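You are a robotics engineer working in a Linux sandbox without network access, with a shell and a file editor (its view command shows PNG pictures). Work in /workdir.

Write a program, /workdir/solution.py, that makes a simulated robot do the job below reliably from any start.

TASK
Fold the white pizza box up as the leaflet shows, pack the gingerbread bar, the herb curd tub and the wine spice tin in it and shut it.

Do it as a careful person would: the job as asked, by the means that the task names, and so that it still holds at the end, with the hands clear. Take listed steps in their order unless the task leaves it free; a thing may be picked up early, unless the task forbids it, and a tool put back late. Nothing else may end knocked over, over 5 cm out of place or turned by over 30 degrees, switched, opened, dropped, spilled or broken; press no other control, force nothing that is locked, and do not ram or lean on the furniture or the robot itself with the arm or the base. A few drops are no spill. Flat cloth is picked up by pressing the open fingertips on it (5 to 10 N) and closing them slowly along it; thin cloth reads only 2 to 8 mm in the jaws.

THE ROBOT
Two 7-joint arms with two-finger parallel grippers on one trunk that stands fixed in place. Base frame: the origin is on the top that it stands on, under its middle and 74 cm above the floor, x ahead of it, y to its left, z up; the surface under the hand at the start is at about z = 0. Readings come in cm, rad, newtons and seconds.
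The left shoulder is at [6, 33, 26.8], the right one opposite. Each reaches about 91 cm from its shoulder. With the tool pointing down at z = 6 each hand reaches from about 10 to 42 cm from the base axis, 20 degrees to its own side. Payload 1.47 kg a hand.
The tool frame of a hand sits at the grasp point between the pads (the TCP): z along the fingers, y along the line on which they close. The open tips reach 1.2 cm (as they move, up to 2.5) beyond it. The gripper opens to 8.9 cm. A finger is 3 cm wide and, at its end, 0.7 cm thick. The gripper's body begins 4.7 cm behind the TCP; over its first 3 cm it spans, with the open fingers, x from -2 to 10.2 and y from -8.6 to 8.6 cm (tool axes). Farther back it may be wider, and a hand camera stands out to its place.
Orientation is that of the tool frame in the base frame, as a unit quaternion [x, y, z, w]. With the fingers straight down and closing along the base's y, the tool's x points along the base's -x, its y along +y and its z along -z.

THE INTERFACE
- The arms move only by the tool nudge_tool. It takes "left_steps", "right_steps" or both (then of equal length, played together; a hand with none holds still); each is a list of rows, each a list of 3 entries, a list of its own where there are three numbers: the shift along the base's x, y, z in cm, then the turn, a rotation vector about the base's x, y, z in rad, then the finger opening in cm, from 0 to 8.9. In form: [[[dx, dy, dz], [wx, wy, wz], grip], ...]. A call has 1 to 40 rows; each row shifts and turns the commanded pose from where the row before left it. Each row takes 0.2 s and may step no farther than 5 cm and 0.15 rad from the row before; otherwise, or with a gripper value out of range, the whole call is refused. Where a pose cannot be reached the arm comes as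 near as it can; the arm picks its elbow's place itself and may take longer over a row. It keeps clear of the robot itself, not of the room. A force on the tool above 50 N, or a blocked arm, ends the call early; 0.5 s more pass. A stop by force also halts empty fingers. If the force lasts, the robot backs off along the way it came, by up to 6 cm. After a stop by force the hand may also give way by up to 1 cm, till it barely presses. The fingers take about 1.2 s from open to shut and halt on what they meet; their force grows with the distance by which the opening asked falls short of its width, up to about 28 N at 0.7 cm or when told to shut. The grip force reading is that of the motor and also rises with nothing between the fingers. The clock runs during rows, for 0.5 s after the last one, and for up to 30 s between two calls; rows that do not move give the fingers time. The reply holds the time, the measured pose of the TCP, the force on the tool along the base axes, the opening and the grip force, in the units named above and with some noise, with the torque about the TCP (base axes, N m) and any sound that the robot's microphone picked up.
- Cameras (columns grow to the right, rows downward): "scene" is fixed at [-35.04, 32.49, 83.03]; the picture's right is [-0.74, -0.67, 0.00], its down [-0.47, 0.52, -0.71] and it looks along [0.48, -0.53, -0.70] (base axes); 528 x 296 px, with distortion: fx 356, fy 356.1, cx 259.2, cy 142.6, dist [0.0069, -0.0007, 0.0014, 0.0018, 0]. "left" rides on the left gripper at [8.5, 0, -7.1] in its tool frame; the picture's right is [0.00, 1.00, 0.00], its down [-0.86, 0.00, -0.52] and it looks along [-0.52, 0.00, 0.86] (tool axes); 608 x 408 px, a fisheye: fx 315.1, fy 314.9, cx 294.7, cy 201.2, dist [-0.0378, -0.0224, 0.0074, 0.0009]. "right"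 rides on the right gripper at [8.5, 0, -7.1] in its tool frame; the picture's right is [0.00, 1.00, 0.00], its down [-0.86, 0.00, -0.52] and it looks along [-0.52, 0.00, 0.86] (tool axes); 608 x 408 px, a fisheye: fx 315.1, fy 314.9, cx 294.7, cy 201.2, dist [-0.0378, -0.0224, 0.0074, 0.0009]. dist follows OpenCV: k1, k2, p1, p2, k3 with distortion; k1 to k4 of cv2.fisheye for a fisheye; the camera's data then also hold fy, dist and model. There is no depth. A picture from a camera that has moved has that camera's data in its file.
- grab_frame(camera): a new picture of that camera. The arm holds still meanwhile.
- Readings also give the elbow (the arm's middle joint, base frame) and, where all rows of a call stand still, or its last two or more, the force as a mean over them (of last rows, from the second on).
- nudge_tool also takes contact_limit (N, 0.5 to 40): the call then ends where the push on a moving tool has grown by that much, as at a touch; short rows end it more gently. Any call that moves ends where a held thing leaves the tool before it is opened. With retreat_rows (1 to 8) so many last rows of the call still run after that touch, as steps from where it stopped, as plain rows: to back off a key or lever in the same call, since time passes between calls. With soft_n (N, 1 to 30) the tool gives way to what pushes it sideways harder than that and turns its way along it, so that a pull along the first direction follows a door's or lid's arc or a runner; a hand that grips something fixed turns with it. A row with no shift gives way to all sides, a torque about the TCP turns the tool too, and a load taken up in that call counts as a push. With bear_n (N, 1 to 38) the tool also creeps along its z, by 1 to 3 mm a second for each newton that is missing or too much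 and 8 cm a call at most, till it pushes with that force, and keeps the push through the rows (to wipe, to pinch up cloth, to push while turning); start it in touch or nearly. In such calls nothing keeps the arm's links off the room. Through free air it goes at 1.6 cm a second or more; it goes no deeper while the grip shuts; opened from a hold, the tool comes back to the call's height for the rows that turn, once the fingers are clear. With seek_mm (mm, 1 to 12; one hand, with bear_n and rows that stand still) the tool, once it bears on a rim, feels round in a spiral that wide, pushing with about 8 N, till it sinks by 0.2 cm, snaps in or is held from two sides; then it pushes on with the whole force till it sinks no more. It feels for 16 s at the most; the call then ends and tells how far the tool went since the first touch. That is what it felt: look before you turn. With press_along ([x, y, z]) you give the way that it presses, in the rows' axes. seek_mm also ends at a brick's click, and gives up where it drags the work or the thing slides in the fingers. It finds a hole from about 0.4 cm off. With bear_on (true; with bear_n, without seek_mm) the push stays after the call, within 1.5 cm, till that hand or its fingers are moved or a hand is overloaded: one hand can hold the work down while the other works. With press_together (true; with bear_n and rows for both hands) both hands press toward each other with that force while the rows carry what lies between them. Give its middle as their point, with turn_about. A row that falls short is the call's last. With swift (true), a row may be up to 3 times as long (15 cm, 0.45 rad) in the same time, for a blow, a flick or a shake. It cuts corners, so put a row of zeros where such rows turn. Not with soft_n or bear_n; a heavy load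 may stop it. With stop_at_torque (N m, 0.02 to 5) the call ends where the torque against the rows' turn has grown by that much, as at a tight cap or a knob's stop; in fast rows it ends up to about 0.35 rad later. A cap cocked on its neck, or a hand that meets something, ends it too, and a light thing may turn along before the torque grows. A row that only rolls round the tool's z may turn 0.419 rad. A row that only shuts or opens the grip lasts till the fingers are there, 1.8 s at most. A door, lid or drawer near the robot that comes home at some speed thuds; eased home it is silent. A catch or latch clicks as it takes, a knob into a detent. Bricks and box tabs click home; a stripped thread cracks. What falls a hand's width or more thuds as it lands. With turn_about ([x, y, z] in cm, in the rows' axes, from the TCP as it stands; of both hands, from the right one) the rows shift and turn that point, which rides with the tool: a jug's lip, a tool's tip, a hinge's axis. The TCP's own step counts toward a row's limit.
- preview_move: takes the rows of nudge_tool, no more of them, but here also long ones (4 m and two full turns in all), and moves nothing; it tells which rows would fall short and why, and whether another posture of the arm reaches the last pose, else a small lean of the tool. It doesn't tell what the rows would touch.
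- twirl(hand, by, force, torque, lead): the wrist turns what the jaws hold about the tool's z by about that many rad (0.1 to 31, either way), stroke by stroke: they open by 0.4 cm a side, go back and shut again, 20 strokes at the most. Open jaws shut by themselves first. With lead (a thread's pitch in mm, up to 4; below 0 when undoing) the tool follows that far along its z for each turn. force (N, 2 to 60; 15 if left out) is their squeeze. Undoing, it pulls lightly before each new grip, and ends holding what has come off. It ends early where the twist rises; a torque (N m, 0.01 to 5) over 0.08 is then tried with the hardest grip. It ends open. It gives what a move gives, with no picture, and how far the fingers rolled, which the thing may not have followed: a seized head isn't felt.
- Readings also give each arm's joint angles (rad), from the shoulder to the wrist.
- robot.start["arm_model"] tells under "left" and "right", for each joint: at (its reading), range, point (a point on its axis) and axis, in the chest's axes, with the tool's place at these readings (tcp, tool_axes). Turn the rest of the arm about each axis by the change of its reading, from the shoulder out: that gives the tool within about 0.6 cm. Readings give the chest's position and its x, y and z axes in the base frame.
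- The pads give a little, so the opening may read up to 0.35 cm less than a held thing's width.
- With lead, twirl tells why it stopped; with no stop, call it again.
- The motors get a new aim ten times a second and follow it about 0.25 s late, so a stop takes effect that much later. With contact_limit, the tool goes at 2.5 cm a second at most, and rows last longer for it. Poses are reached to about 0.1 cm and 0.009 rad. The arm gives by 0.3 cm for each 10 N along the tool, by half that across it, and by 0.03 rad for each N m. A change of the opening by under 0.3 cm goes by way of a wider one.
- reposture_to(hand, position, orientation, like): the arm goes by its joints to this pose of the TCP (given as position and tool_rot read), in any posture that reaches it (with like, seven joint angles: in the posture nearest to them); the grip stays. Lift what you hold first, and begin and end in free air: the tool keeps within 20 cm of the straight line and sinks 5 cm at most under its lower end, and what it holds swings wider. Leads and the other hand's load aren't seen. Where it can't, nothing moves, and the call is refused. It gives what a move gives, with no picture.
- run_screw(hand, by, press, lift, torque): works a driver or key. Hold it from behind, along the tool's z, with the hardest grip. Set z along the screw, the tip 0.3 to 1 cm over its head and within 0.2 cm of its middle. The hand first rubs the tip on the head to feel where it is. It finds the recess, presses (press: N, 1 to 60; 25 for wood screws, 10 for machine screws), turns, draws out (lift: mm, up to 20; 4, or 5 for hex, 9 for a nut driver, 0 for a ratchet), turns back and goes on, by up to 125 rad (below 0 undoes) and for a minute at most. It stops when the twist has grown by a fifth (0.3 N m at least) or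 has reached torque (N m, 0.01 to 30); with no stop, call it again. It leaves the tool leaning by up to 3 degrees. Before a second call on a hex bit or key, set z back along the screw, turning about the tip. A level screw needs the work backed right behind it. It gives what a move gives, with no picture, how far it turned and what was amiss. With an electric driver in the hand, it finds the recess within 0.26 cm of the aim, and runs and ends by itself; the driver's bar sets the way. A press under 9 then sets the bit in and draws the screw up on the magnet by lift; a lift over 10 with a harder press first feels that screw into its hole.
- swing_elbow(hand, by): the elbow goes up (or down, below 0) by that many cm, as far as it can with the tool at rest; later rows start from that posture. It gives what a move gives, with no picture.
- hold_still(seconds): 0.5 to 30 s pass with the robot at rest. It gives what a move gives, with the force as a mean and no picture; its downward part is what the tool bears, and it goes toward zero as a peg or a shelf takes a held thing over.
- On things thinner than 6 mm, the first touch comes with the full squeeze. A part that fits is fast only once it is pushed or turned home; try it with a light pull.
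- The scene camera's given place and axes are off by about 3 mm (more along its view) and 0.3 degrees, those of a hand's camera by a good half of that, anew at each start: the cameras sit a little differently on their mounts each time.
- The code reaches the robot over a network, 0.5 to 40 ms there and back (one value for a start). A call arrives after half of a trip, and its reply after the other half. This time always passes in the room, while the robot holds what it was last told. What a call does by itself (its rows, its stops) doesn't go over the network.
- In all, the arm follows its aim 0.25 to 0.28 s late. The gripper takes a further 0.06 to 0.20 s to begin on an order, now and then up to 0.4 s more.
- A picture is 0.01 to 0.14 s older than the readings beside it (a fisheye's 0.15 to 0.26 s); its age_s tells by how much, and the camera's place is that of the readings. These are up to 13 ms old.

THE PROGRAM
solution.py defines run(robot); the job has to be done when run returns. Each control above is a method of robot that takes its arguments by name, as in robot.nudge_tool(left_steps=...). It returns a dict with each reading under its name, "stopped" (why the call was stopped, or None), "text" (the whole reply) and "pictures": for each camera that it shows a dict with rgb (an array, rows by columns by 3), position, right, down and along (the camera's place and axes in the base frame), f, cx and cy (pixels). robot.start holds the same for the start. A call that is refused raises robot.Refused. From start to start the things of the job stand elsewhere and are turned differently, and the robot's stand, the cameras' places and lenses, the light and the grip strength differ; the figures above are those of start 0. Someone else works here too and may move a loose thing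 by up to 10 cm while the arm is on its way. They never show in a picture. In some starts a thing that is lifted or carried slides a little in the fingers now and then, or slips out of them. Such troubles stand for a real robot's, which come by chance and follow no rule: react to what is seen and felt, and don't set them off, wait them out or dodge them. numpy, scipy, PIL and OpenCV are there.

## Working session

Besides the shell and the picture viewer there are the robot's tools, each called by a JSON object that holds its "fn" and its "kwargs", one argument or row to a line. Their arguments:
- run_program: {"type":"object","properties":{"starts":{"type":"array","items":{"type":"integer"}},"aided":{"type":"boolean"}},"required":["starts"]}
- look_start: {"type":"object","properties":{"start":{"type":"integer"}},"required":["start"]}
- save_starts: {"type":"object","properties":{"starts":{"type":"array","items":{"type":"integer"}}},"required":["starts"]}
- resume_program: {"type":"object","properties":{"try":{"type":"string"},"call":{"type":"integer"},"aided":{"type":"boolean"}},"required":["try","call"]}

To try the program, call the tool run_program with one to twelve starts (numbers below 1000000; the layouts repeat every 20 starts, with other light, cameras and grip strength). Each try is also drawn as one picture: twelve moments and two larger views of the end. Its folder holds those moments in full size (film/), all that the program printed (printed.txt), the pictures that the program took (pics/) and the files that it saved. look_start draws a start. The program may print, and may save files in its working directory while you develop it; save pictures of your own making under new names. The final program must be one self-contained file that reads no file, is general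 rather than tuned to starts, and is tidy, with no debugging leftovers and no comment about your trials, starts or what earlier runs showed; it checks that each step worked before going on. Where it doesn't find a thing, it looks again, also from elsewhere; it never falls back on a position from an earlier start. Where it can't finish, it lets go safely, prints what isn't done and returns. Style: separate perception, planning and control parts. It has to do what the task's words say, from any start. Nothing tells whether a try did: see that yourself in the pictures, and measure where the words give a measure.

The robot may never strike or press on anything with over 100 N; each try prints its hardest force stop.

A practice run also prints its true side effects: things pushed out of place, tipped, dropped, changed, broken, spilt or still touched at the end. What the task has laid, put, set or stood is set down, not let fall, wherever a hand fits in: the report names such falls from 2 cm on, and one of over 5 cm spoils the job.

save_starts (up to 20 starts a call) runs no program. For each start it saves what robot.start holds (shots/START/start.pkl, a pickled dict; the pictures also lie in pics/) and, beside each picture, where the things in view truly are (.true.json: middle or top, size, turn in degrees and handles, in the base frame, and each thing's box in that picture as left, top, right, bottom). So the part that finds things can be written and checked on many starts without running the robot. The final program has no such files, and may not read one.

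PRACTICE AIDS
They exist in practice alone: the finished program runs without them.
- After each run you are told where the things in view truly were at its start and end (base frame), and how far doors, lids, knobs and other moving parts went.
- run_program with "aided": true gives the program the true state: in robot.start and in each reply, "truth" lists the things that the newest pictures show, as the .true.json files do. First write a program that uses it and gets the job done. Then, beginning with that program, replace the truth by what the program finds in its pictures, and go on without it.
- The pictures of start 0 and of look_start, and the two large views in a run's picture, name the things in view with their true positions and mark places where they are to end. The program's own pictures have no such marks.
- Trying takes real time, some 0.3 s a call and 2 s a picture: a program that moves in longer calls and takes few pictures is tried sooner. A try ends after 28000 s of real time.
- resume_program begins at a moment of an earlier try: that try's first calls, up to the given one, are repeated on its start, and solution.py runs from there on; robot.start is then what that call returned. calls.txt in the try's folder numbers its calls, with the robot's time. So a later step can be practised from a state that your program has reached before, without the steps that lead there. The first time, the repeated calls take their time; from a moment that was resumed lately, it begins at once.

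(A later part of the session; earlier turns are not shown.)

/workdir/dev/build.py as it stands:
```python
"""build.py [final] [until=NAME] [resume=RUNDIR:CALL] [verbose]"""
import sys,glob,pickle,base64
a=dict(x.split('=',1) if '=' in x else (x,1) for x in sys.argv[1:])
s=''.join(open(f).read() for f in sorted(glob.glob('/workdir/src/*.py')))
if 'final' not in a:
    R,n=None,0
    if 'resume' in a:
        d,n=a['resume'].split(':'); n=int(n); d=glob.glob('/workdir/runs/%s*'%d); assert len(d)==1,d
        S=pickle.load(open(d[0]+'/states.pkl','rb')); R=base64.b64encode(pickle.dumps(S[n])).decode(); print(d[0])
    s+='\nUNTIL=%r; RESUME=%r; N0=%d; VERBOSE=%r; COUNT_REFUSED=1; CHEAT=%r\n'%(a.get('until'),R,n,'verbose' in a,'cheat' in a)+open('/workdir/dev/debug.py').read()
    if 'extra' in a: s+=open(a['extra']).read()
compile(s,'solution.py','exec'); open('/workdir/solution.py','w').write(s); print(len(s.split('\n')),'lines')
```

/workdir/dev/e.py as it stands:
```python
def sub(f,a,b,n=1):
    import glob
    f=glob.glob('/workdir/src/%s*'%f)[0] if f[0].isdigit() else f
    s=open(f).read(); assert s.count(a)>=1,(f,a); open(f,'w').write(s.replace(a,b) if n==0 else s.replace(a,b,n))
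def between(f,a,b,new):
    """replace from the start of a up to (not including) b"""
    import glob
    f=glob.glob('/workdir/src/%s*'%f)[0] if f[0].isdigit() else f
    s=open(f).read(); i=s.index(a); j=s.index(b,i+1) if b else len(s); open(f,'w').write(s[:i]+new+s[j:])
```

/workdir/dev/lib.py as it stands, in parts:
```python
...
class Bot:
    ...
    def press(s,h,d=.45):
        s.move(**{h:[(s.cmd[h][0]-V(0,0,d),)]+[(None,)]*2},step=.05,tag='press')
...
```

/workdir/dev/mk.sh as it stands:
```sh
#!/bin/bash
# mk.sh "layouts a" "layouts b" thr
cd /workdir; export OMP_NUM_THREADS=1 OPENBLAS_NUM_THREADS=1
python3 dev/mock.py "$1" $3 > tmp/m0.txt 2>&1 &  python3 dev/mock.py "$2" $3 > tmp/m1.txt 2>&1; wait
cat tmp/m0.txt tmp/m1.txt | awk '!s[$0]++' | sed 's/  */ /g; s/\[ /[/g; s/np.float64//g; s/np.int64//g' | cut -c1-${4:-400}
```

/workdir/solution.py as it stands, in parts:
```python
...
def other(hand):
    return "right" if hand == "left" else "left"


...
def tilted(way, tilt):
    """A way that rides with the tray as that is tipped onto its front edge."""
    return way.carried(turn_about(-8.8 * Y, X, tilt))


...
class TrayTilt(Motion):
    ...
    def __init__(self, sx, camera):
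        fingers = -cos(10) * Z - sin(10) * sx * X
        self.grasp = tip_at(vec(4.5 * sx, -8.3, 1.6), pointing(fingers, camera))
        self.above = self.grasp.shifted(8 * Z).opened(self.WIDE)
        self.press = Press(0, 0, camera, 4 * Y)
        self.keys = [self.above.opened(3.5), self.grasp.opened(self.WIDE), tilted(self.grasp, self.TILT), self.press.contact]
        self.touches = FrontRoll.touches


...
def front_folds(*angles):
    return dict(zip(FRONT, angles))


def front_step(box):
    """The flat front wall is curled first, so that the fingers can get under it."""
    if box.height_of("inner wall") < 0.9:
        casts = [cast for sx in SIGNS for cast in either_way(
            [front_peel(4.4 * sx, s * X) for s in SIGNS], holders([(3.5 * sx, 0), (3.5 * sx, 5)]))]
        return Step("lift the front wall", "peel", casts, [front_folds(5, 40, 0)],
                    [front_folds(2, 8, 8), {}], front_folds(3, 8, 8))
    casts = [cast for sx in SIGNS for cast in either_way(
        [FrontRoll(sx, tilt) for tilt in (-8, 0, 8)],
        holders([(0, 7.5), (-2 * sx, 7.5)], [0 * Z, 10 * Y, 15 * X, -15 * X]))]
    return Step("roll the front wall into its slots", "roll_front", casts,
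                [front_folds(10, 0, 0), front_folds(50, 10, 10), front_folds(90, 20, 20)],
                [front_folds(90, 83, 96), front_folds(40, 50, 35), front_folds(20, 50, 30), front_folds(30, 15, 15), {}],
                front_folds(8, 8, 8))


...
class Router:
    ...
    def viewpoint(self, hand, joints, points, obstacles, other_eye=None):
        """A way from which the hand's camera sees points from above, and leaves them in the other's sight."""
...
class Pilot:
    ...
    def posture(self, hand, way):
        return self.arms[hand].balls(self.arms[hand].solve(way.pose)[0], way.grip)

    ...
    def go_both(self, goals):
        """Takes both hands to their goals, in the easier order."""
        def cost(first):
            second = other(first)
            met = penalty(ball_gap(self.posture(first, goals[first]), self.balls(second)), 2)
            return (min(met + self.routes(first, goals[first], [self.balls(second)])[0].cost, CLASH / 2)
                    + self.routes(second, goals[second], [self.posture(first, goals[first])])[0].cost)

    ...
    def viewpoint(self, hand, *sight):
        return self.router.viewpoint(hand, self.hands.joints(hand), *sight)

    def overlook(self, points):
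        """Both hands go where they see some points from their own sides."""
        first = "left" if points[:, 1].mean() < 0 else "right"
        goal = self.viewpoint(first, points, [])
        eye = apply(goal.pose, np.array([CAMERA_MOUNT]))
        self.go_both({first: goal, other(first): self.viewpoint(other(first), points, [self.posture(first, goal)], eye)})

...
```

```bash
cd /workdir && cat > tmp/ed.py <<'E'
exec(open('dev/e.py').read())
sub('40','tilted(self.grasp, self.TILT), self.press.contact]','tilted(self.grasp, self.TILT),\n                     self.press.contact]')
sub('40','front_folds(20, 50, 30), front_folds(30, 15, 15), {}],','front_folds(20, 50, 30),\n                 front_folds(30, 15, 15), {}],')
sub('60','''        self.go_both({first: goal, other(first): self.viewpoint(other(first), points, [self.posture(first, goal)], eye)})''',
'''        second = other(first)
        self.go_both({first: goal, second: self.viewpoint(second, points, [self.posture(first, goal)], eye)})''')
E
python3 tmp/ed.py; python3 dev/build.py final; cp solution.py tmp/final_v1.py; (timeout 500 dev/mk.sh "(8,)" "(15,)" 99 2>&1 | tail -8 | cut -c1-420)
```

```text
2642 lines
8 91s v2 sight 0.96 0.95 >12,-8,165(4) peelL3 sideL3 hL:56,30(2) wL:56,20(2) >24,16,165(1) peelR1 sideR1 earL2 >34,16,135(0) earL2 >26,8,135(1) earR2 earR1 peelL1 rontL2 >24,8,165(1) lidR4 lidR5 lidR4 >30,20,285(0) wingL0 wingL1 >26,20,270(0) pkR0 gR:30,20(7) pkR1 hL:23,16(8) >34,24,180(0) pkR1 wR:37,26(3) lidL3 flapL0 lidR0
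maxrss MB 424.296875
15 83s v0 sight 0.95 0.82 >12,-12,165(3) peelL3 sideL4 hL:48,32(1) wL:56,26(2) >22,4,165(0) peelR1 >30,8,135(0) sideR2 earL2 earL3 >24,8,135(0) earR2 earR2 peelL1 rontL2 >24,8,165(0) lidR4 lidR3 lidR4 >16,4,165(0) wingR1 >34,24,195(0) wingR1 pkR0 gR:35,19(7) pkR1 hL:30,25(3) pkR1 wL:36,27(5) lidL5 flapL1 lidR0
maxrss MB 416.15625
```

{"fn": "run_program", "kwargs": {
  "starts": [104,106,107,110,112,114,117,118,102,113,108,115],
  "aided": false
}}

```text
start 104: the program ran to its end; ended at 1349 s after 744 calls; force stops 5, the hardest at 50 N; side effects: none; picture: runs/073_start104/film.png
truly, at the start (base frame, cm): white pizza box middle [13.2, -13.2, 0.2], turned 178.0 degrees; gingerbread bar middle [29.8, -64.7, 1.0], turned 64.0 degrees; white pizza box inside top [13.1, -13.4, 0.3], turned 178.0 degrees; herb curd tub middle [1.7, 12.2, 1.3], turned -158.0 degrees; wine spice tin middle [10.8, 18.5, 1.1], turned -90.0 degrees; leaflet middle [43.6, -30.7, 13.3], turned -108.0 degrees; white pizza box left lid wing middle [21.9, -35.5, 0.2], turned to 0.0 degrees (shut 90.0, open 0.0); white pizza box lid flap middle [12.0, -44.9, 0.2], turned to 0.0 degrees (shut 90.0, open 0.0); white pizza box lid middle [12.4, -34.8, 0.2], turned to 0.0 degrees (shut 90.0, open 0.0); white pizza box left back ear middle [23.3, -24.6, 0.2], turned to 0.0 degrees (shut 90.0, open 0.0); white pizza box left front ear middle [24.1, -2.3, 0.2], turned to -0.0 degrees (shut 90.0, open 0.0); white pizza box left side middle [23.7, -13.6, 0.2], turned to 0.0 degrees (shut 90.0, open 0.0); white pizza box back wall middle [12.8, -24.3, 0.2], turned to -0.0 degrees (shut 90.0, open 0.0); white pizza box right lid wing middle [2.8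, -34.8, 0.2], turned to 0.0 degrees (shut 90.0, open 0.0); white pizza box front wall middle [13.5, -2.1, 0.2], turned to -0.0 degrees (shut 90.0, open 0.0); white pizza box wall top middle [13.6, 0.6, 0.2], turned to -0.0 degrees (shut 90.0, open 0.0)
truly, at the end (base frame, cm): white pizza box wall top middle [25.4, -1.0, 5.0], turned to 81.3 degrees (shut 90.0, open 0.0); white pizza box lid middle [33.3, 3.3, 5.0], turned to 91.1 degrees (shut 90.0, open 0.0); white pizza box left lid wing middle [29.3, 10.0, 3.2], turned to 87.8 degrees (shut 90.0, open 0.0); white pizza box right lid wing middle [36.7, -3.7, 3.2], turned to 87.6 degrees (shut 90.0, open 0.0); white pizza box right side middle [36.6, -4.2, 2.6], turned to 89.1 degrees (shut 90.0, open 0.0); white pizza box left side middle [28.8, 10.2, 2.6], turned to 89.8 degrees (shut 90.0, open 0.0); white pizza box lid flap middle [26.1, -0.6, 3.1], turned to 88.7 degrees (shut 90.0, open 0.0); white pizza box inner wall middle [25.7, -0.8, 2.7], turned to 97.7 degrees (shut 90.0, open 0.0); white pizza box back wall middle [40.4, 7.2, 2.6], turned to 88.4 degrees (shut 90.0, open 0.0); white pizza box front wall middle [25.1, -1.1, 2.6], turned to 89.5 degrees (shut 90.0, open 0.0); leaflet middle [43.6, -30.7, 13.3], turned -108.0 degrees
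truly, parts that move: white pizza box left lid wing turns from 90 (shut) to 0 (open) degrees: 0 at the start, 0 to 125.1 on the way, 87.8 at the end; white pizza box lid flap turns from 90 (shut) to 0 (open) degrees: 0 at the start, -8.7 to 133.6 on the way, 88.7 at the end; white pizza box lid turns from 90 (shut) to 0 (open) degrees: 0 at the start, -1.5 to 91.1 on the way, 91.1 at the end; white pizza box left back ear turns from 90 (shut) to 0 (open) degrees: 0 at the start, -78.8 to 162.8 on the way, 89.5 at the end; white pizza box left front ear turns from 90 (shut) to 0 (open) degrees: -0 at the start, -78.9 to 163 on the way, 89.6 at the end; white pizza box left side turns from 90 (shut) to 0 (open) degrees: 0 at the start, 0 to 161.1 on the way, 89.8 at the end; white pizza box back wall turns from 90 (shut) to 0 (open) degrees: -0 at the start, -0.2 to 90.5 on the way, 88.4 at the end; white pizza box right lid wing turns from 90 (shut) to 0 (open) degrees: 0 at the start, 0 to 124.5 on the way, 87.6 at the end
Could not fold up the left side, as stopped in row 7 (right hand): the force on the tool passed its limit at 50 N (the readings are from after the stop); the commanded pose is now the measured one.
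Could not fold up the left side, as stopped in row 2 (right hand): the force on the tool passed its limit at 50 N (the readings are from after the stop); the commanded pose is now the measured one.
Could not fold up the left side, as stopped in row 4 (right hand): the force on the tool passed its limit at 50 N (the readings are from after the stop); the commanded pose is now the measured one.
Could not fold up the left side, as stopped in row 4 (right hand): the force on the tool passed its limit at 50 N (the readings are from after the stop); the commanded pose is now the measured one.
Could not fold up the left side, as stopped in row 2 (right hand): the force on the tool passed its limit at 50 N (the readings are from after the stop); the commanded pose is now the measured one.

start 106: the program ran to its end; ended at 1171 s after 653 calls; force stops 0; side effects: none; picture: runs/073_start106/film.png
truly, at the start (base frame, cm): white pizza box middle [21.2, 4.0, 0.2], turned -175.0 degrees; gingerbread bar middle [21.7, -33.9, 1.0], turned -2.0 degrees; white pizza box inside top [21.2, 3.8, 0.3], turned -175.0 degrees; herb curd tub middle [23.3, 29.7, 1.3], turned 98.0 degrees; wine spice tin middle [29.3, 38.3, 1.1], turned -86.0 degrees; leaflet middle [49.1, -4.3, 13.3], turned -91.0 degrees; white pizza box left back ear middle [32.7, -6.0, 0.2], turned to 0.0 degrees (shut 90.0, open 0.0); white pizza box left lid wing middle [32.7, -17.0, 0.2], turned to 0.0 degrees (shut 90.0, open 0.0); white pizza box left side middle [31.7, 4.9, 0.2], turned to 0.0 degrees (shut 90.0, open 0.0); white pizza box back wall middle [22.2, -7.1, 0.2], turned to -0.0 degrees (shut 90.0, open 0.0); white pizza box lid middle [23.2, -17.6, 0.2], turned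 to 0.0 degrees (shut 90.0, open 0.0); white pizza box left front ear middle [30.7, 16.1, 0.2], turned to -0.0 degrees (shut 90.0, open 0.0); white pizza box lid flap middle [24.1, -27.6, 0.2], turned to 0.0 degrees (shut 90.0, open 0.0); white pizza box right back ear middle [11.7, -8.0, 0.2], turned to 0.0 degrees (shut 90.0, open 0.0); white pizza box front wall middle [20.2, 15.0, 0.2], turned to -0.0 degrees (shut 90.0, open 0.0); white pizza box right lid wing middle [13.7, -18.7, 0.2], turned to 0.0 degrees (shut 90.0, open 0.0)
truly, at the end (base frame, cm): white pizza box wall top middle [26.2, 9.8, 5.0], turned to 83.2 degrees (shut 90.0, open 0.0); white pizza box lid flap middle [26.2, 9.0, 3.1], turned to 90.0 degrees (shut 90.0, open 0.0); white pizza box front wall middle [26.2, 10.1, 2.6], turned to 89.4 degrees (shut 90.0, open 0.0); white pizza box inner wall middle [26.2, 9.4, 2.7], turned to 95.9 degrees (shut 90.0, open 0.0); white pizza box lid middle [26.2, 0.9, 5.0], turned to 90.0 degrees (shut 90.0, open 0.0); white pizza box back wall middle [26.2, -7.3, 2.6], turned to 89.5 degrees (shut 90.0, open 0.0); leaflet middle [49.1, -4.3, 13.3], turned -91.0 degrees; white pizza box right side middle [18.0, 1.4, 2.6], turned to 89.7 degrees (shut 90.0, open 0.0); white pizza box left side middle [34.3, 1.4, 2.6], turned to 89.7 degrees (shut 90.0, open 0.0)
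truly, parts that move: white pizza box left back ear turns from 90 (shut) to 0 (open) degrees: 0 at the start, -78.8 to 158.7 on the way, 89.5 at the end; white pizza box left lid wing turns from 90 (shut) to 0 (open) degrees: 0 at the start, 0 to 124.6 on the way, 87.7 at the end; white pizza box left side turns from 90 (shut) to 0 (open) degrees: 0 at the start, 0 to 161.3 on the way, 89.7 at the end; white pizza box back wall turns from 90 (shut) to 0 (open) degrees: -0 at the start, -2.7 to 90.5 on the way, 89.5 at the end; white pizza box lid turns from 90 (shut) to 0 (open) degrees: 0 at the start, -1.5 to 90 on the way, 90 at the end; white pizza box left front ear turns from 90 (shut) to 0 (open) degrees: -0 at the start, -78.9 to 159.6 on the way, 89.6 at the end; white pizza box lid flap turns from 90 (shut) to 0 (open) degrees: 0 at the start, -9.3 to 128.2 on the way, 90 at the end; white pizza box right back ear turns from 90 (shut) to 0 (open) degrees: 0 at the start, -78.8 to 164.8 on the way, 89.6 at the end

start 107: the program ran to its end; ended at 1338 s after 733 calls; force stops 2, the hardest at 50 N; side effects: none; picture: runs/073_start107/film.png
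truly, at the start (base frame, cm): white pizza box middle [16.3, -14.4, 0.2], turned 170.0 degrees; gingerbread bar middle [29.8, -62.7, 1.0], turned 36.0 degrees; white pizza box inside top [16.3, -14.6, 0.3], turned 170.0 degrees; herb curd tub middle [34.8, 9.8, 1.3], turned -58.0 degrees; wine spice tin middle [10.7, 13.0, 1.1], turned -13.0 degrees; leaflet middle [48.4, -19.9, 13.3], turned -93.0 degrees; white pizza box left lid wing middle [21.8, -37.7, 0.2], turned to 0.0 degrees (shut 90.0, open 0.0); white pizza box left front ear middle [28.7, -5.2, 0.2], turned to -0.0 degrees (shut 90.0, open 0.0); white pizza box left back ear middle [24.7, -27.1, 0.2], turned to 0.0 degrees (shut 90.0, open 0.0); white pizza box lid flap middle [10.7, -45.6, 0.2], turned to 0.0 degrees (shut 90.0, open 0.0); white pizza box lid middle [12.5, -35.7, 0.2], turned to 0.0 degrees (shut 90.0, open 0.0); white pizza box left side middle [26.7, -16.3, 0.2], turned to 0.0 degrees (shut 90.0, open 0.0); white pizza box back wall middle [14.4, -25.3, 0.2], turned to -0.0 degrees (shut 90.0, open 0.0); white pizza box wall top middle [18.8, -0.8, 0.2], turned to -0.0 degrees (shut 90.0, open 0.0); white pizza box front wall middle [18.3, -3.5, 0.2], turned to -0.0 degrees (shut 90.0, open 0.0); white pizza box inner wall middle [19.3, 1.8, 0.2], turned to 0.0 degrees (shut 90.0, open 0.0)
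truly, at the end (base frame, cm): white pizza box wall top middle [38.0, 17.8, 5.0], turned to 81.5 degrees (shut 90.0, open 0.0); white pizza box back wall middle [30.2, 2.7, 2.6], turned to 89.7 degrees (shut 90.0, open 0.0); white pizza box lid middle [34.0, 9.9, 5.1], turned to 89.5 degrees (shut 90.0, open 0.0); leaflet middle [48.4, -19.9, 13.3], turned -93.0 degrees; white pizza box lid flap middle [37.7, 17.1, 3.2], turned to 90.5 degrees (shut 90.0, open 0.0); white pizza box inner wall middle [37.9, 17.4, 2.7], turned to 97.5 degrees (shut 90.0, open 0.0); white pizza box front wall middle [38.2, 18.1, 2.6], turned to 89.5 degrees (shut 90.0, open 0.0); white pizza box right lid wing middle [27.2, 13.8, 3.2], turned to 87.7 degrees (shut 90.0, open 0.0); white pizza box left lid wing middle [41.0, 6.6, 3.2], turned to 87.8 degrees (shut 90.0, open 0.0); white pizza box right side middle [26.9, 14.1, 2.6], turned to 89.6 degrees (shut 90.0, open 0.0); white pizza box left side middle [41.4, 6.6, 2.6], turned to 89.7 degrees (shut 90.0, open 0.0)
truly, parts that move: white pizza box left lid wing turns from 90 (shut) to 0 (open) degrees: 0 at the start, 0 to 124.1 on the way, 87.8 at the end; white pizza box left front ear turns from 90 (shut) to 0 (open) degrees: -0 at the start, -78.9 to 165.6 on the way, 89.6 at the end; white pizza box left back ear turns from 90 (shut) to 0 (open) degrees: 0 at the start, -78.8 to 157.5 on the way, 89.6 at the end; white pizza box lid flap turns from 90 (shut) to 0 (open) degrees: 0 at the start, -9.7 to 130 on the way, 90.5 at the end; white pizza box lid turns from 90 (shut) to 0 (open) degrees: 0 at the start, -1.6 to 89.5 on the way, 89.5 at the end; white pizza box left side turns from 90 (shut) to 0 (open) degrees: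 0 at the start, 0 to 161.2 on the way, 89.7 at the end; white pizza box back wall turns from 90 (shut) to 0 (open) degrees: -0 at the start, -2.7 to 90.5 on the way, 89.7 at the end; white pizza box wall top turns from 90 (shut) to 0 (open) degrees: -0 at the start, -0.1 to 97.2 on the way, 81.5 at the end
Could not fold up the left side, as stopped in row 3 (right hand): the force on the tool passed its limit at 50 N (the readings are from after the stop); the commanded pose is now the measured one.
Could not fold up the left side, as stopped in row 3 (right hand): the force on the tool passed its limit at 50 N (the readings are from after the stop); the commanded pose is now the measured one.
Could not pack the herb curd tub, as an arm could not reach its pose.

start 110: the program ran to its end; ended at 1480 s after 852 calls; force stops 0; side effects: none; picture: runs/073_start110/film.png
truly, at the start (base frame, cm): white pizza box middle [15.3, 4.6, 0.2], turned -177.0 degrees; gingerbread bar middle [8.5, -56.4, 1.0], turned -122.0 degrees; white pizza box inside top [15.3, 4.4, 0.3], turned -177.0 degrees; herb curd tub middle [21.8, 33.5, 1.3], turned 17.0 degrees; wine spice tin middle [35.4, 23.0, 1.1], turned 66.0 degrees; leaflet middle [41.2, -22.7, 13.3], turned -105.0 degrees; pressing bar middle [28.0, 84.0, 0.8], turned -88.0 degrees; wooden follower middle [20.0, 83.0, 2.0], turned -90.0 degrees; white pizza box left back ear middle [26.3, -6.0, 0.2], turned to 0.0 degrees (shut 90.0, open 0.0); white pizza box left lid wing middle [25.9, -16.9, 0.2], turned to 0.0 degrees (shut 90.0, open 0.0); herb cheese middle [10.0, 81.7, 3.1], turned -90.0 degrees; white pizza box left side middle [25.9, 5.1, 0.2], turned to 0.0 degrees (shut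 90.0, open 0.0); wooden follower middle [20.0, 91.5, 2.0], turned -90.0 degrees; white pizza box back wall middle [15.8, -6.5, 0.2], turned to -0.0 degrees (shut 90.0, open 0.0); white pizza box lid middle [16.3, -17.0, 0.2], turned to 0.0 degrees (shut 90.0, open 0.0); cheese slate middle [10.0, 86.0, 0.4], turned -90.0 degrees
truly, at the end (base frame, cm): leaflet middle [41.4, -22.7, 13.3], turned -105.0 degrees; white pizza box wall top middle [30.4, 14.9, 5.0], turned to 81.9 degrees (shut 90.0, open 0.0); white pizza box back wall middle [25.6, -1.4, 2.6], turned to 90.4 degrees (shut 90.0, open 0.0); white pizza box lid flap middle [30.2, 14.2, 3.2], turned to 91.2 degrees (shut 90.0, open 0.0); white pizza box front wall middle [30.5, 15.2, 2.6], turned to 89.5 degrees (shut 90.0, open 0.0); white pizza box inner wall middle [30.3, 14.5, 2.7], turned to 97.2 degrees (shut 90.0, open 0.0); white pizza box lid middle [27.9, 6.4, 5.0], turned to 89.0 degrees (shut 90.0, open 0.0); white pizza box right lid wing middle [20.5, 9.0, 3.2], turned to 87.8 degrees (shut 90.0, open 0.0); white pizza box left side middle [35.9, 4.5, 2.6], turned to 89.1 degrees (shut 90.0, open 0.0); white pizza box right side middle [20.2, 9.2, 2.6], turned to 89.7 degrees (shut 90.0, open 0.0)
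truly, parts that move: white pizza box left back ear turns from 90 (shut) to 0 (open) degrees: 0 at the start, -78.7 to 159 on the way, 90.7 at the end; white pizza box left lid wing turns from 90 (shut) to 0 (open) degrees: 0 at the start, 0 to 124.9 on the way, 87.6 at the end; white pizza box left side turns from 90 (shut) to 0 (open) degrees: 0 at the start, 0 to 161 on the way, 89.1 at the end; white pizza box back wall turns from 90 (shut) to 0 (open) degrees: -0 at the start, -2.7 to 90.5 on the way, 90.4 at the end; white pizza box lid turns from 90 (shut) to 0 (open) degrees: 0 at the start, -1.5 to 89 on the way, 89 at the end; white pizza box lid flap turns from 90 (shut) to 0 (open) degrees: 0 at the start, -8.3 to 126.4 on the way, 91.2 at the end; white pizza box left front ear turns from 90 (shut) to 0 (open) degrees: -0 at the start, -78.7 to 163.4 on the way, 89.6 at the end; white pizza box front wall turns from 90 (shut) to 0 (open) degrees: -0 at the start, -0 to 90.6 on the way, 89.5 at the end
Could not pack the herb curd tub, as stopped in row 14 (left hand): the force on the tool changed by as much as was asked; the commanded pose now lies on the row's line, as far along as the tool got.

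start 112: the program ran to its end; ended at 1260 s after 713 calls; force stops 0; side effects: none; picture: runs/073_start112/film.png
truly, at the start (base frame, cm): white pizza box middle [15.7, -13.1, 0.2], turned -170.0 degrees; gingerbread bar middle [19.6, -63.2, 1.0], turned 105.0 degrees; white pizza box inside top [15.7, -13.2, 0.3], turned -170.0 degrees; herb curd tub middle [11.2, 11.8, 1.3], turned -131.0 degrees; wine spice tin middle [39.7, 9.8, 1.1], turned 177.0 degrees; white pizza box lid flap middle [21.4, -44.3, 0.2], turned to 0.0 degrees (shut 90.0, open 0.0); white pizza box left lid wing middle [29.1, -32.9, 0.2], turned to 0.0 degrees (shut 90.0, open 0.0); leaflet middle [48.0, -26.2, 13.3], turned -90.0 degrees; white pizza box lid middle [19.6, -34.3, 0.2], turned to 0.0 degrees (shut 90.0, open 0.0); white pizza box left front ear middle [24.1, -0.1, 0.2], turned to -0.0 degrees (shut 90.0, open 0.0); white pizza box left side middle [26.1, -11.2, 0.2], turned to 0.0 degrees (shut 90.0, open 0.0); white pizza box right lid wing middle [10.2, -36.4, 0.2], turned to 0.0 degrees (shut 90.0, open 0.0); white pizza box left back ear middle [28.1, -22.0, 0.2], turned to 0.0 degrees (shut 90.0, open 0.0); white pizza box back wall middle [17.7, -24.0, 0.2], turned to -0.0 degrees (shut 90.0, open 0.0); white pizza box front wall middle [13.7, -2.2, 0.2], turned to -0.0 degrees (shut 90.0, open 0.0); white pizza box wall top middle [13.2, 0.5, 0.2], turned to -0.0 degrees (shut 90.0, open 0.0)
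truly, at the end (base frame, cm): leaflet middle [48.0, -26.2, 13.3], turned -90.0 degrees; white pizza box wall top middle [29.8, 7.2, 5.0], turned to 82.3 degrees (shut 90.0, open 0.0); white pizza box back wall middle [25.7, -9.3, 2.6], turned to 90.5 degrees (shut 90.0, open 0.0); white pizza box lid flap middle [29.6, 6.5, 3.1], turned to 91.0 degrees (shut 90.0, open 0.0); white pizza box front wall middle [29.9, 7.5, 2.6], turned to 89.4 degrees (shut 90.0, open 0.0); white pizza box inner wall middle [29.7, 6.9, 2.7], turned to 96.8 degrees (shut 90.0, open 0.0); white pizza box lid middle [27.7, -1.3, 5.0], turned to 89.2 degrees (shut 90.0, open 0.0); white pizza box right lid wing middle [20.2, 0.9, 3.1], turned to 87.7 degrees (shut 90.0, open 0.0); white pizza box left side middle [35.7, -2.9, 2.6], turned to 89.4 degrees (shut 90.0, open 0.0); white pizza box right side middle [19.8, 1.1, 2.6], turned to 89.4 degrees (shut 90.0, open 0.0)
truly, parts that move: white pizza box lid flap turns from 90 (shut) to 0 (open) degrees: 0 at the start, -8.9 to 128.6 on the way, 91 at the end; white pizza box left lid wing turns from 90 (shut) to 0 (open) degrees: 0 at the start, 0 to 124 on the way, 87.6 at the end; white pizza box lid turns from 90 (shut) to 0 (open) degrees: 0 at the start, -1.5 to 89.2 on the way, 89.2 at the end; white pizza box left front ear turns from 90 (shut) to 0 (open) degrees: -0 at the start, -78.5 to 160.6 on the way, 89.6 at the end; white pizza box left side turns from 90 (shut) to 0 (open) degrees: 0 at the start, 0 to 161 on the way, 89.4 at the end; white pizza box right lid wing turns from 90 (shut) to 0 (open) degrees: 0 at the start, 0 to 124.3 on the way, 87.7 at the end; white pizza box left back ear turns from 90 (shut) to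 0 (open) degrees: 0 at the start, -78.4 to 160.6 on the way, 90 at the end; white pizza box back wall turns from 90 (shut) to 0 (open) degrees: -0 at the start, -5.6 to 90.6 on the way, 90.5 at the end
Could not pack the gingerbread bar, as the load slipped out of the fingers.
Could not pack the herb curd tub, as the load slipped out of the fingers.

start 114: the program ran to its end; ended at 1382 s after 784 calls; force stops 0; side effects: none; picture: runs/073_start114/film.png
truly, at the start (base frame, cm): white pizza box middle [19.8, -13.2, 0.2], turned 169.0 degrees; gingerbread bar middle [6.9, -63.0, 1.0], turned 144.0 degrees; white pizza box inside top [19.8, -13.4, 0.3], turned 169.0 degrees; herb curd tub middle [15.8, 15.4, 1.3], turned 174.0 degrees; wine spice tin middle [33.8, 23.0, 1.1], turned -142.0 degrees; leaflet middle [46.7, -8.8, 13.3], turned -80.0 degrees; white pizza box left front ear middle [32.4, -4.2, 0.2], turned to -0.0 degrees (shut 90.0, open 0.0); white pizza box left side middle [30.2, -15.3, 0.2], turned to 0.0 degrees (shut 90.0, open 0.0); white pizza box inner wall middle [23.1, 3.0, 0.2], turned to 0.0 degrees (shut 90.0, open 0.0); white pizza box wall top middle [22.5, 0.3, 0.2], turned to -0.0 degrees (shut 90.0, open 0.0); white pizza box front wall middle [22.0, -2.4, 0.2], turned to -0.0 degrees (shut 90.0, open 0.0); white pizza box left lid wing middle [24.9, -36.6, 0.2], turned to 0.0 degrees (shut 90.0, open 0.0); white pizza box lid flap middle [13.7, -44.3, 0.2], turned to 0.0 degrees (shut 90.0, open 0.0); white pizza box left back ear middle [28.0, -26.1, 0.2], turned to 0.0 degrees (shut 90.0, open 0.0); white pizza box lid middle [15.6, -34.4, 0.2], turned to 0.0 degrees (shut 90.0, open 0.0)
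truly, at the end (base frame, cm): white pizza box wall top middle [22.5, 14.9, 5.0], turned to 81.6 degrees (shut 90.0, open 0.0); leaflet middle [46.7, -8.8, 13.3], turned -80.0 degrees; white pizza box lid flap middle [22.5, 14.2, 3.3], turned to 91.6 degrees (shut 90.0, open 0.0); white pizza box front wall middle [22.5, 15.3, 2.6], turned to 89.5 degrees (shut 90.0, open 0.0); white pizza box inner wall middle [22.5, 14.5, 2.7], turned to 97.5 degrees (shut 90.0, open 0.0); white pizza box back wall middle [22.3, -2.1, 2.6], turned to 90.5 degrees (shut 90.0, open 0.0); white pizza box lid middle [22.4, 6.1, 5.1], turned to 88.5 degrees (shut 90.0, open 0.0); white pizza box right lid wing middle [14.6, 6.6, 3.2], turned to 87.6 degrees (shut 90.0, open 0.0); white pizza box left side middle [30.6, 6.5, 2.6], turned to 89.8 degrees (shut 90.0, open 0.0); white pizza box right side middle [14.2, 6.7, 2.6], turned to 89.1 degrees (shut 90.0, open 0.0)
truly, parts that move: white pizza box left front ear turns from 90 (shut) to 0 (open) degrees: -0 at the start, -78.9 to 160.3 on the way, 89.6 at the end; white pizza box left side turns from 90 (shut) to 0 (open) degrees: 0 at the start, 0 to 161.3 on the way, 89.8 at the end; white pizza box inner wall turns from 90 (shut) to 0 (open) degrees: 0 at the start, 0 to 109.5 on the way, 97.5 at the end; white pizza box wall top turns from 90 (shut) to 0 (open) degrees: -0 at the start, -0 to 97 on the way, 81.6 at the end; white pizza box front wall turns from 90 (shut) to 0 (open) degrees: -0 at the start, -0 to 90.6 on the way, 89.5 at the end; white pizza box left lid wing turns from 90 (shut) to 0 (open) degrees: 0 at the start, 0 to 122.5 on the way, 87.7 at the end; white pizza box lid flap turns from 90 (shut) to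 0 (open) degrees: 0 at the start, -8.1 to 125.3 on the way, 91.6 at the end; white pizza box left back ear turns from 90 (shut) to 0 (open) degrees: 0 at the start, -78.9 to 161.5 on the way, 89.9 at the end
Could not roll the front wall into its slots, as stopped in row 15 (left hand): the force on the tool changed by as much as was asked; the commanded pose now lies on the row's line, as far along as the tool got.
Could not pack the wine spice tin, as the load slipped out of the fingers.

start 117: the program ran to its end; ended at 1018 s after 522 calls; force stops 0; side effects: none; picture: runs/073_start117/film.png
truly, at the start (base frame, cm): white pizza box middle [21.7, 3.0, 0.2], turned 161.0 degrees; gingerbread bar middle [20.9, -34.7, 1.0], turned -160.0 degrees; white pizza box inside top [21.6, 2.9, 0.3], turned 161.0 degrees; herb curd tub middle [20.2, 30.1, 1.3], turned -141.0 degrees; wine spice tin middle [36.4, 32.5, 1.1], turned 21.0 degrees; leaflet middle [47.4, -6.3, 13.3], turned -92.0 degrees; white pizza box left side middle [31.7, -0.4, 0.2], turned to 0.0 degrees (shut 90.0, open 0.0); white pizza box left back ear middle [28.1, -10.8, 0.2], turned to 0.0 degrees (shut 90.0, open 0.0); white pizza box left front ear middle [35.3, 10.3, 0.2], turned to -0.0 degrees (shut 90.0, open 0.0); white pizza box left lid wing middle [23.7, -20.8, 0.2], turned to 0.0 degrees (shut 90.0, open 0.0); white pizza box inner wall middle [27.0, 18.7, 0.2], turned to 0.0 degrees (shut 90.0, open 0.0); white pizza box back wall middle [18.1, -7.5, 0.2], turned to -0.0 degrees (shut 90.0, open 0.0); white pizza box wall top middle [26.1, 16.1, 0.2], turned to -0.0 degrees (shut 90.0, open 0.0); white pizza box front wall middle [25.2, 13.5, 0.2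], turned to -0.0 degrees (shut 90.0, open 0.0); white pizza box lid middle [14.7, -17.4, 0.2], turned to 0.0 degrees (shut 90.0, open 0.0); white pizza box right front ear middle [15.3, 17.1, 0.2], turned to -0.0 degrees (shut 90.0, open 0.0)
truly, at the end (base frame, cm): white pizza box middle [23.3, 9.8, 0.2], turned 151.0 degrees; gingerbread bar middle [30.0, -40.2, 1.0], turned -90.0 degrees; white pizza box inside top [23.2, 9.7, 0.3], turned 151.0 degrees; herb curd tub middle [20.2, 30.1, 1.3], turned -141.0 degrees; wine spice tin middle [36.4, 32.5, 1.1], turned 21.0 degrees; white pizza box inner wall middle [29.3, 20.8, 4.4], turned to 71.0 degrees (shut 90.0, open 0.0); white pizza box right front ear middle [22.9, 20.2, 2.7], turned to 78.6 degrees (shut 90.0, open 0.0); white pizza box right side middle [16.0, 13.8, 2.6], turned to 87.2 degrees (shut 90.0, open 0.0); white pizza box left front ear middle [32.4, 15.1, 2.7], turned to 77.2 degrees (shut 90.0, open 0.0); white pizza box right back ear middle [14.2, 5.0, 2.7], turned to 83.7 degrees (shut 90.0, open 0.0); white pizza box left side middle [30.5, 5.8, 2.6], turned to 87.1 degrees (shut 90.0, open 0.0); white pizza box wall top middle [29.8, 21.6, 2.1], turned to 26.8 degrees (shut 90.0, open 0.0); white pizza box front wall middle [28.6, 19.4, 1.0], turned to 20.5 degrees (shut 90.0, open 0.0); white pizza box left back ear middle [24.0, -0.4, 2.7], turned to 83.6 degrees (shut 90.0, open 0.0); white pizza box back wall middle [17.9, 0.1, 0.2], turned to 0.0 degrees (shut 90.0, open 0.0); leaflet middle [47.4, -6.3, 13.3], turned -92.0 degrees
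truly, parts that move: white pizza box left side turns from 90 (shut) to 0 (open) degrees: 0 at the start, 0 to 161.1 on the way, 87.1 at the end; white pizza box left back ear turns from 90 (shut) to 0 (open) degrees: 0 at the start, -78.6 to 163.9 on the way, 83.6 at the end; white pizza box left front ear turns from 90 (shut) to 0 (open) degrees: -0 at the start, -78.7 to 161.1 on the way, 77.2 at the end; white pizza box left lid wing turns from 90 (shut) to 0 (open) degrees: 0 at the start, 0 to 0 on the way, 0 at the end; white pizza box inner wall turns from 90 (shut) to 0 (open) degrees: 0 at the start, 0 to 127.5 on the way, 71 at the end; white pizza box back wall turns from 90 (shut) to 0 (open) degrees: -0 at the start, -0.1 to 0.5 on the way, 0 at the end; white pizza box wall top turns from 90 (shut) to 0 (open) degrees: -0 at the start, -0 to 57.2 on the way, 26.8 at the end; white pizza box front wall turns from 90 (shut) to 0 (open) degrees: -0 at the start, -0.1 to 90.7 on the way, 20.5 at the end
Stopped, as rolling the front wall does not succeed. Not done: rolling the front wall, folding the back wall, folding the flap, folding the left wing, folding the right wing, packing the gingerbread bar, packing the herb curd tub, packing the wine spice tin, tucking the lid in, pressing the lid shut.

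start 118: the program ran to its end; ended at 347 s after 182 calls; force stops 2, the hardest at 50 N; side effects: none; picture: runs/073_start118/film.png
truly, at the start (base frame, cm): white pizza box middle [20.0, 7.0, 0.2], turned 174.0 degrees; gingerbread bar middle [37.7, -39.9, 1.0], turned 103.0 degrees; white pizza box inside top [20.0, 6.9, 0.3], turned 174.0 degrees; herb curd tub middle [28.0, 43.2, 1.3], turned 167.0 degrees; wine spice tin middle [23.1, 32.3, 1.1], turned -30.0 degrees; leaflet middle [45.4, -3.9, 13.3], turned -84.0 degrees; white pizza box left side middle [30.6, 6.0, 0.2], turned to 0.0 degrees (shut 90.0, open 0.0); white pizza box left back ear middle [29.5, -4.9, 0.2], turned to 0.0 degrees (shut 90.0, open 0.0); white pizza box left front ear middle [31.6, 17.2, 0.2], turned to -0.0 degrees (shut 90.0, open 0.0); white pizza box left lid wing middle [27.4, -15.7, 0.2], turned to 0.0 degrees (shut 90.0, open 0.0); white pizza box back wall middle [19.0, -4.0, 0.2], turned to -0.0 degrees (shut 90.0, open 0.0); white pizza box front wall middle [21.1, 18.1, 0.2], turned to -0.0 degrees (shut 90.0, open 0.0); white pizza box inner wall middle [21.6, 23.5, 0.2], turned to 0.0 degrees (shut 90.0, open 0.0); white pizza box wall top middle [21.4, 20.8, 0.2], turned to -0.0 degrees (shut 90.0, open 0.0); white pizza box lid middle [17.9, -14.5, 0.2], turned to 0.0 degrees (shut 90.0, open 0.0)
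truly, at the end (base frame, cm): white pizza box middle [18.9, -7.3, 0.2], turned 176.0 degrees; gingerbread bar middle [33.7, -40.8, 2.3], turned 104.0 degrees; white pizza box inside top [18.8, -7.5, 0.3], turned 176.0 degrees; herb curd tub middle [28.0, 43.2, 1.3], turned 167.0 degrees; wine spice tin middle [23.1, 32.3, 1.1], turned -30.0 degrees; leaflet middle [45.4, -3.9, 13.3], turned -84.0 degrees; white pizza box left back ear middle [27.9, -18.3, 2.6], turned to -41.5 degrees (shut 90.0, open 0.0); white pizza box left side middle [26.9, -7.8, 2.6], turned to 92.7 degrees (shut 90.0, open 0.0); white pizza box left lid wing middle [26.9, -29.8, 0.2], turned to 0.0 degrees (shut 90.0, open 0.0); white pizza box back wall middle [18.1, -18.3, 0.2], turned to 0.0 degrees (shut 90.0, open 0.0); white pizza box left front ear middle [29.5, 2.5, 2.6], turned to -41.4 degrees (shut 90.0, open 0.0); white pizza box lid middle [17.3, -28.9, 0.2], turned to -0.0 degrees (shut 90.0, open 0.0); white pizza box lid flap middle [16.6, -38.9, 0.2], turned to 0.0 degrees (shut 90.0, open 0.0)
truly, parts that move: white pizza box left side turns from 90 (shut) to 0 (open) degrees: 0 at the start, 0 to 161.5 on the way, 92.7 at the end; white pizza box left back ear turns from 90 (shut) to 0 (open) degrees: 0 at the start, -78.9 to 0.1 on the way, -41.5 at the end; white pizza box left front ear turns from 90 (shut) to 0 (open) degrees: -0 at the start, -78.9 to 0.2 on the way, -41.4 at the end; white pizza box left lid wing turns from 90 (shut) to 0 (open) degrees: 0 at the start, 0 to 0 on the way, 0 at the end; white pizza box back wall turns from 90 (shut) to 0 (open) degrees: -0 at the start, -0 to 0.2 on the way, 0 at the end; white pizza box front wall turns from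 90 (shut) to 0 (open) degrees: -0 at the start, -0 to -0 on the way, 0 at the end; white pizza box inner wall turns from 90 (shut) to 0 (open) degrees: 0 at the start, 0 to 0 on the way, -0 at the end; white pizza box wall top turns from 90 (shut) to 0 (open) degrees: -0 at the start, -0 to 0.4 on the way, 0.4 at the end
Could not lift the left side, as stopped in row 12 (left hand): the force on the tool passed its limit at 50 N (the readings are from after the stop); the commanded pose is now the measured one.
Could not lift the left side, as stopped in row 5 (left hand): the force on the tool passed its limit at 50 N (the readings are from after the stop); the commanded pose is now the measured one.
Could not lift the right side, as the fingers did not close on the gingerbread bar.
Stopped, as the gingerbread bar is not to be found. Not done: folding the right side, folding the left front ear, folding the right front ear, folding the left back ear, folding the right back ear, rolling the front wall, folding the back wall, folding the flap, folding the left wing, folding the right wing, packing the gingerbread bar, packing the herb curd tub, packing the wine spice tin, tucking the lid in, pressing the lid shut.

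start 102: the program ran to its end; ended at 1240 s after 695 calls; force stops 0; side effects: none; picture: runs/073_start102/film.png
truly, at the start (base frame, cm): white pizza box middle [17.8, -14.2, 0.2], turned 142.0 degrees; gingerbread bar middle [11.6, -58.3, 1.0], turned -127.0 degrees; white pizza box inside top [17.7, -14.3, 0.3], turned 142.0 degrees; herb curd tub middle [2.7, 11.5, 1.3], turned 141.0 degrees; wine spice tin middle [28.0, 12.2, 1.1], turned 5.0 degrees; leaflet middle [46.0, -11.0, 13.3], turned -96.0 degrees; white pizza box left back ear middle [19.4, -29.3, 0.2], turned to 0.0 degrees (shut 90.0, open 0.0); white pizza box left front ear middle [33.0, -11.7, 0.2], turned to -0.0 degrees (shut 90.0, open 0.0); white pizza box left lid wing middle [11.9, -37.4, 0.2], turned to 0.0 degrees (shut 90.0, open 0.0); white pizza box inner wall middle [27.9, -1.1, 0.2], turned to 0.0 degrees (shut 90.0, open 0.0); white pizza box left side middle [26.1, -20.6, 0.2], turned to 0.0 degrees (shut 90.0, open 0.0); white pizza box wall top middle [26.3, -3.3, 0.2], turned to -0.0 degrees (shut 90.0, open 0.0); white pizza box front wall middle [24.6, -5.4, 0.2], turned to -0.0 degrees (shut 90.0, open 0.0); white pizza box back wall middle [11.0, -22.9, 0.2], turned to -0.0 degrees (shut 90.0, open 0.0); white pizza box lid middle [4.5, -31.3, 0.2], turned to 0.0 degrees (shut 90.0, open 0.0); white pizza box right front ear middle [16.3, 1.2, 0.2], turned to -0.0 degrees (shut 90.0, open 0.0)
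truly, at the end (base frame, cm): leaflet middle [46.0, -11.0, 13.3], turned -96.0 degrees; white pizza box wall top middle [26.1, 23.3, 5.0], turned to 82.7 degrees (shut 90.0, open 0.0); white pizza box lid flap middle [26.1, 22.5, 3.1], turned to 88.4 degrees (shut 90.0, open 0.0); white pizza box front wall middle [26.1, 23.6, 2.6], turned to 89.4 degrees (shut 90.0, open 0.0); white pizza box back wall middle [26.0, 6.2, 2.6], turned to 88.1 degrees (shut 90.0, open 0.0); white pizza box inner wall middle [26.1, 22.9, 2.7], turned to 96.3 degrees (shut 90.0, open 0.0); white pizza box lid middle [26.1, 14.3, 5.0], turned to 91.3 degrees (shut 90.0, open 0.0); white pizza box right lid wing middle [18.3, 14.7, 3.2], turned to 87.7 degrees (shut 90.0, open 0.0); white pizza box right side middle [17.9, 15.0, 2.6], turned to 89.4 degrees (shut 90.0, open 0.0); white pizza box left side middle [34.2, 14.9, 2.6], turned to 89.6 degrees (shut 90.0, open 0.0)
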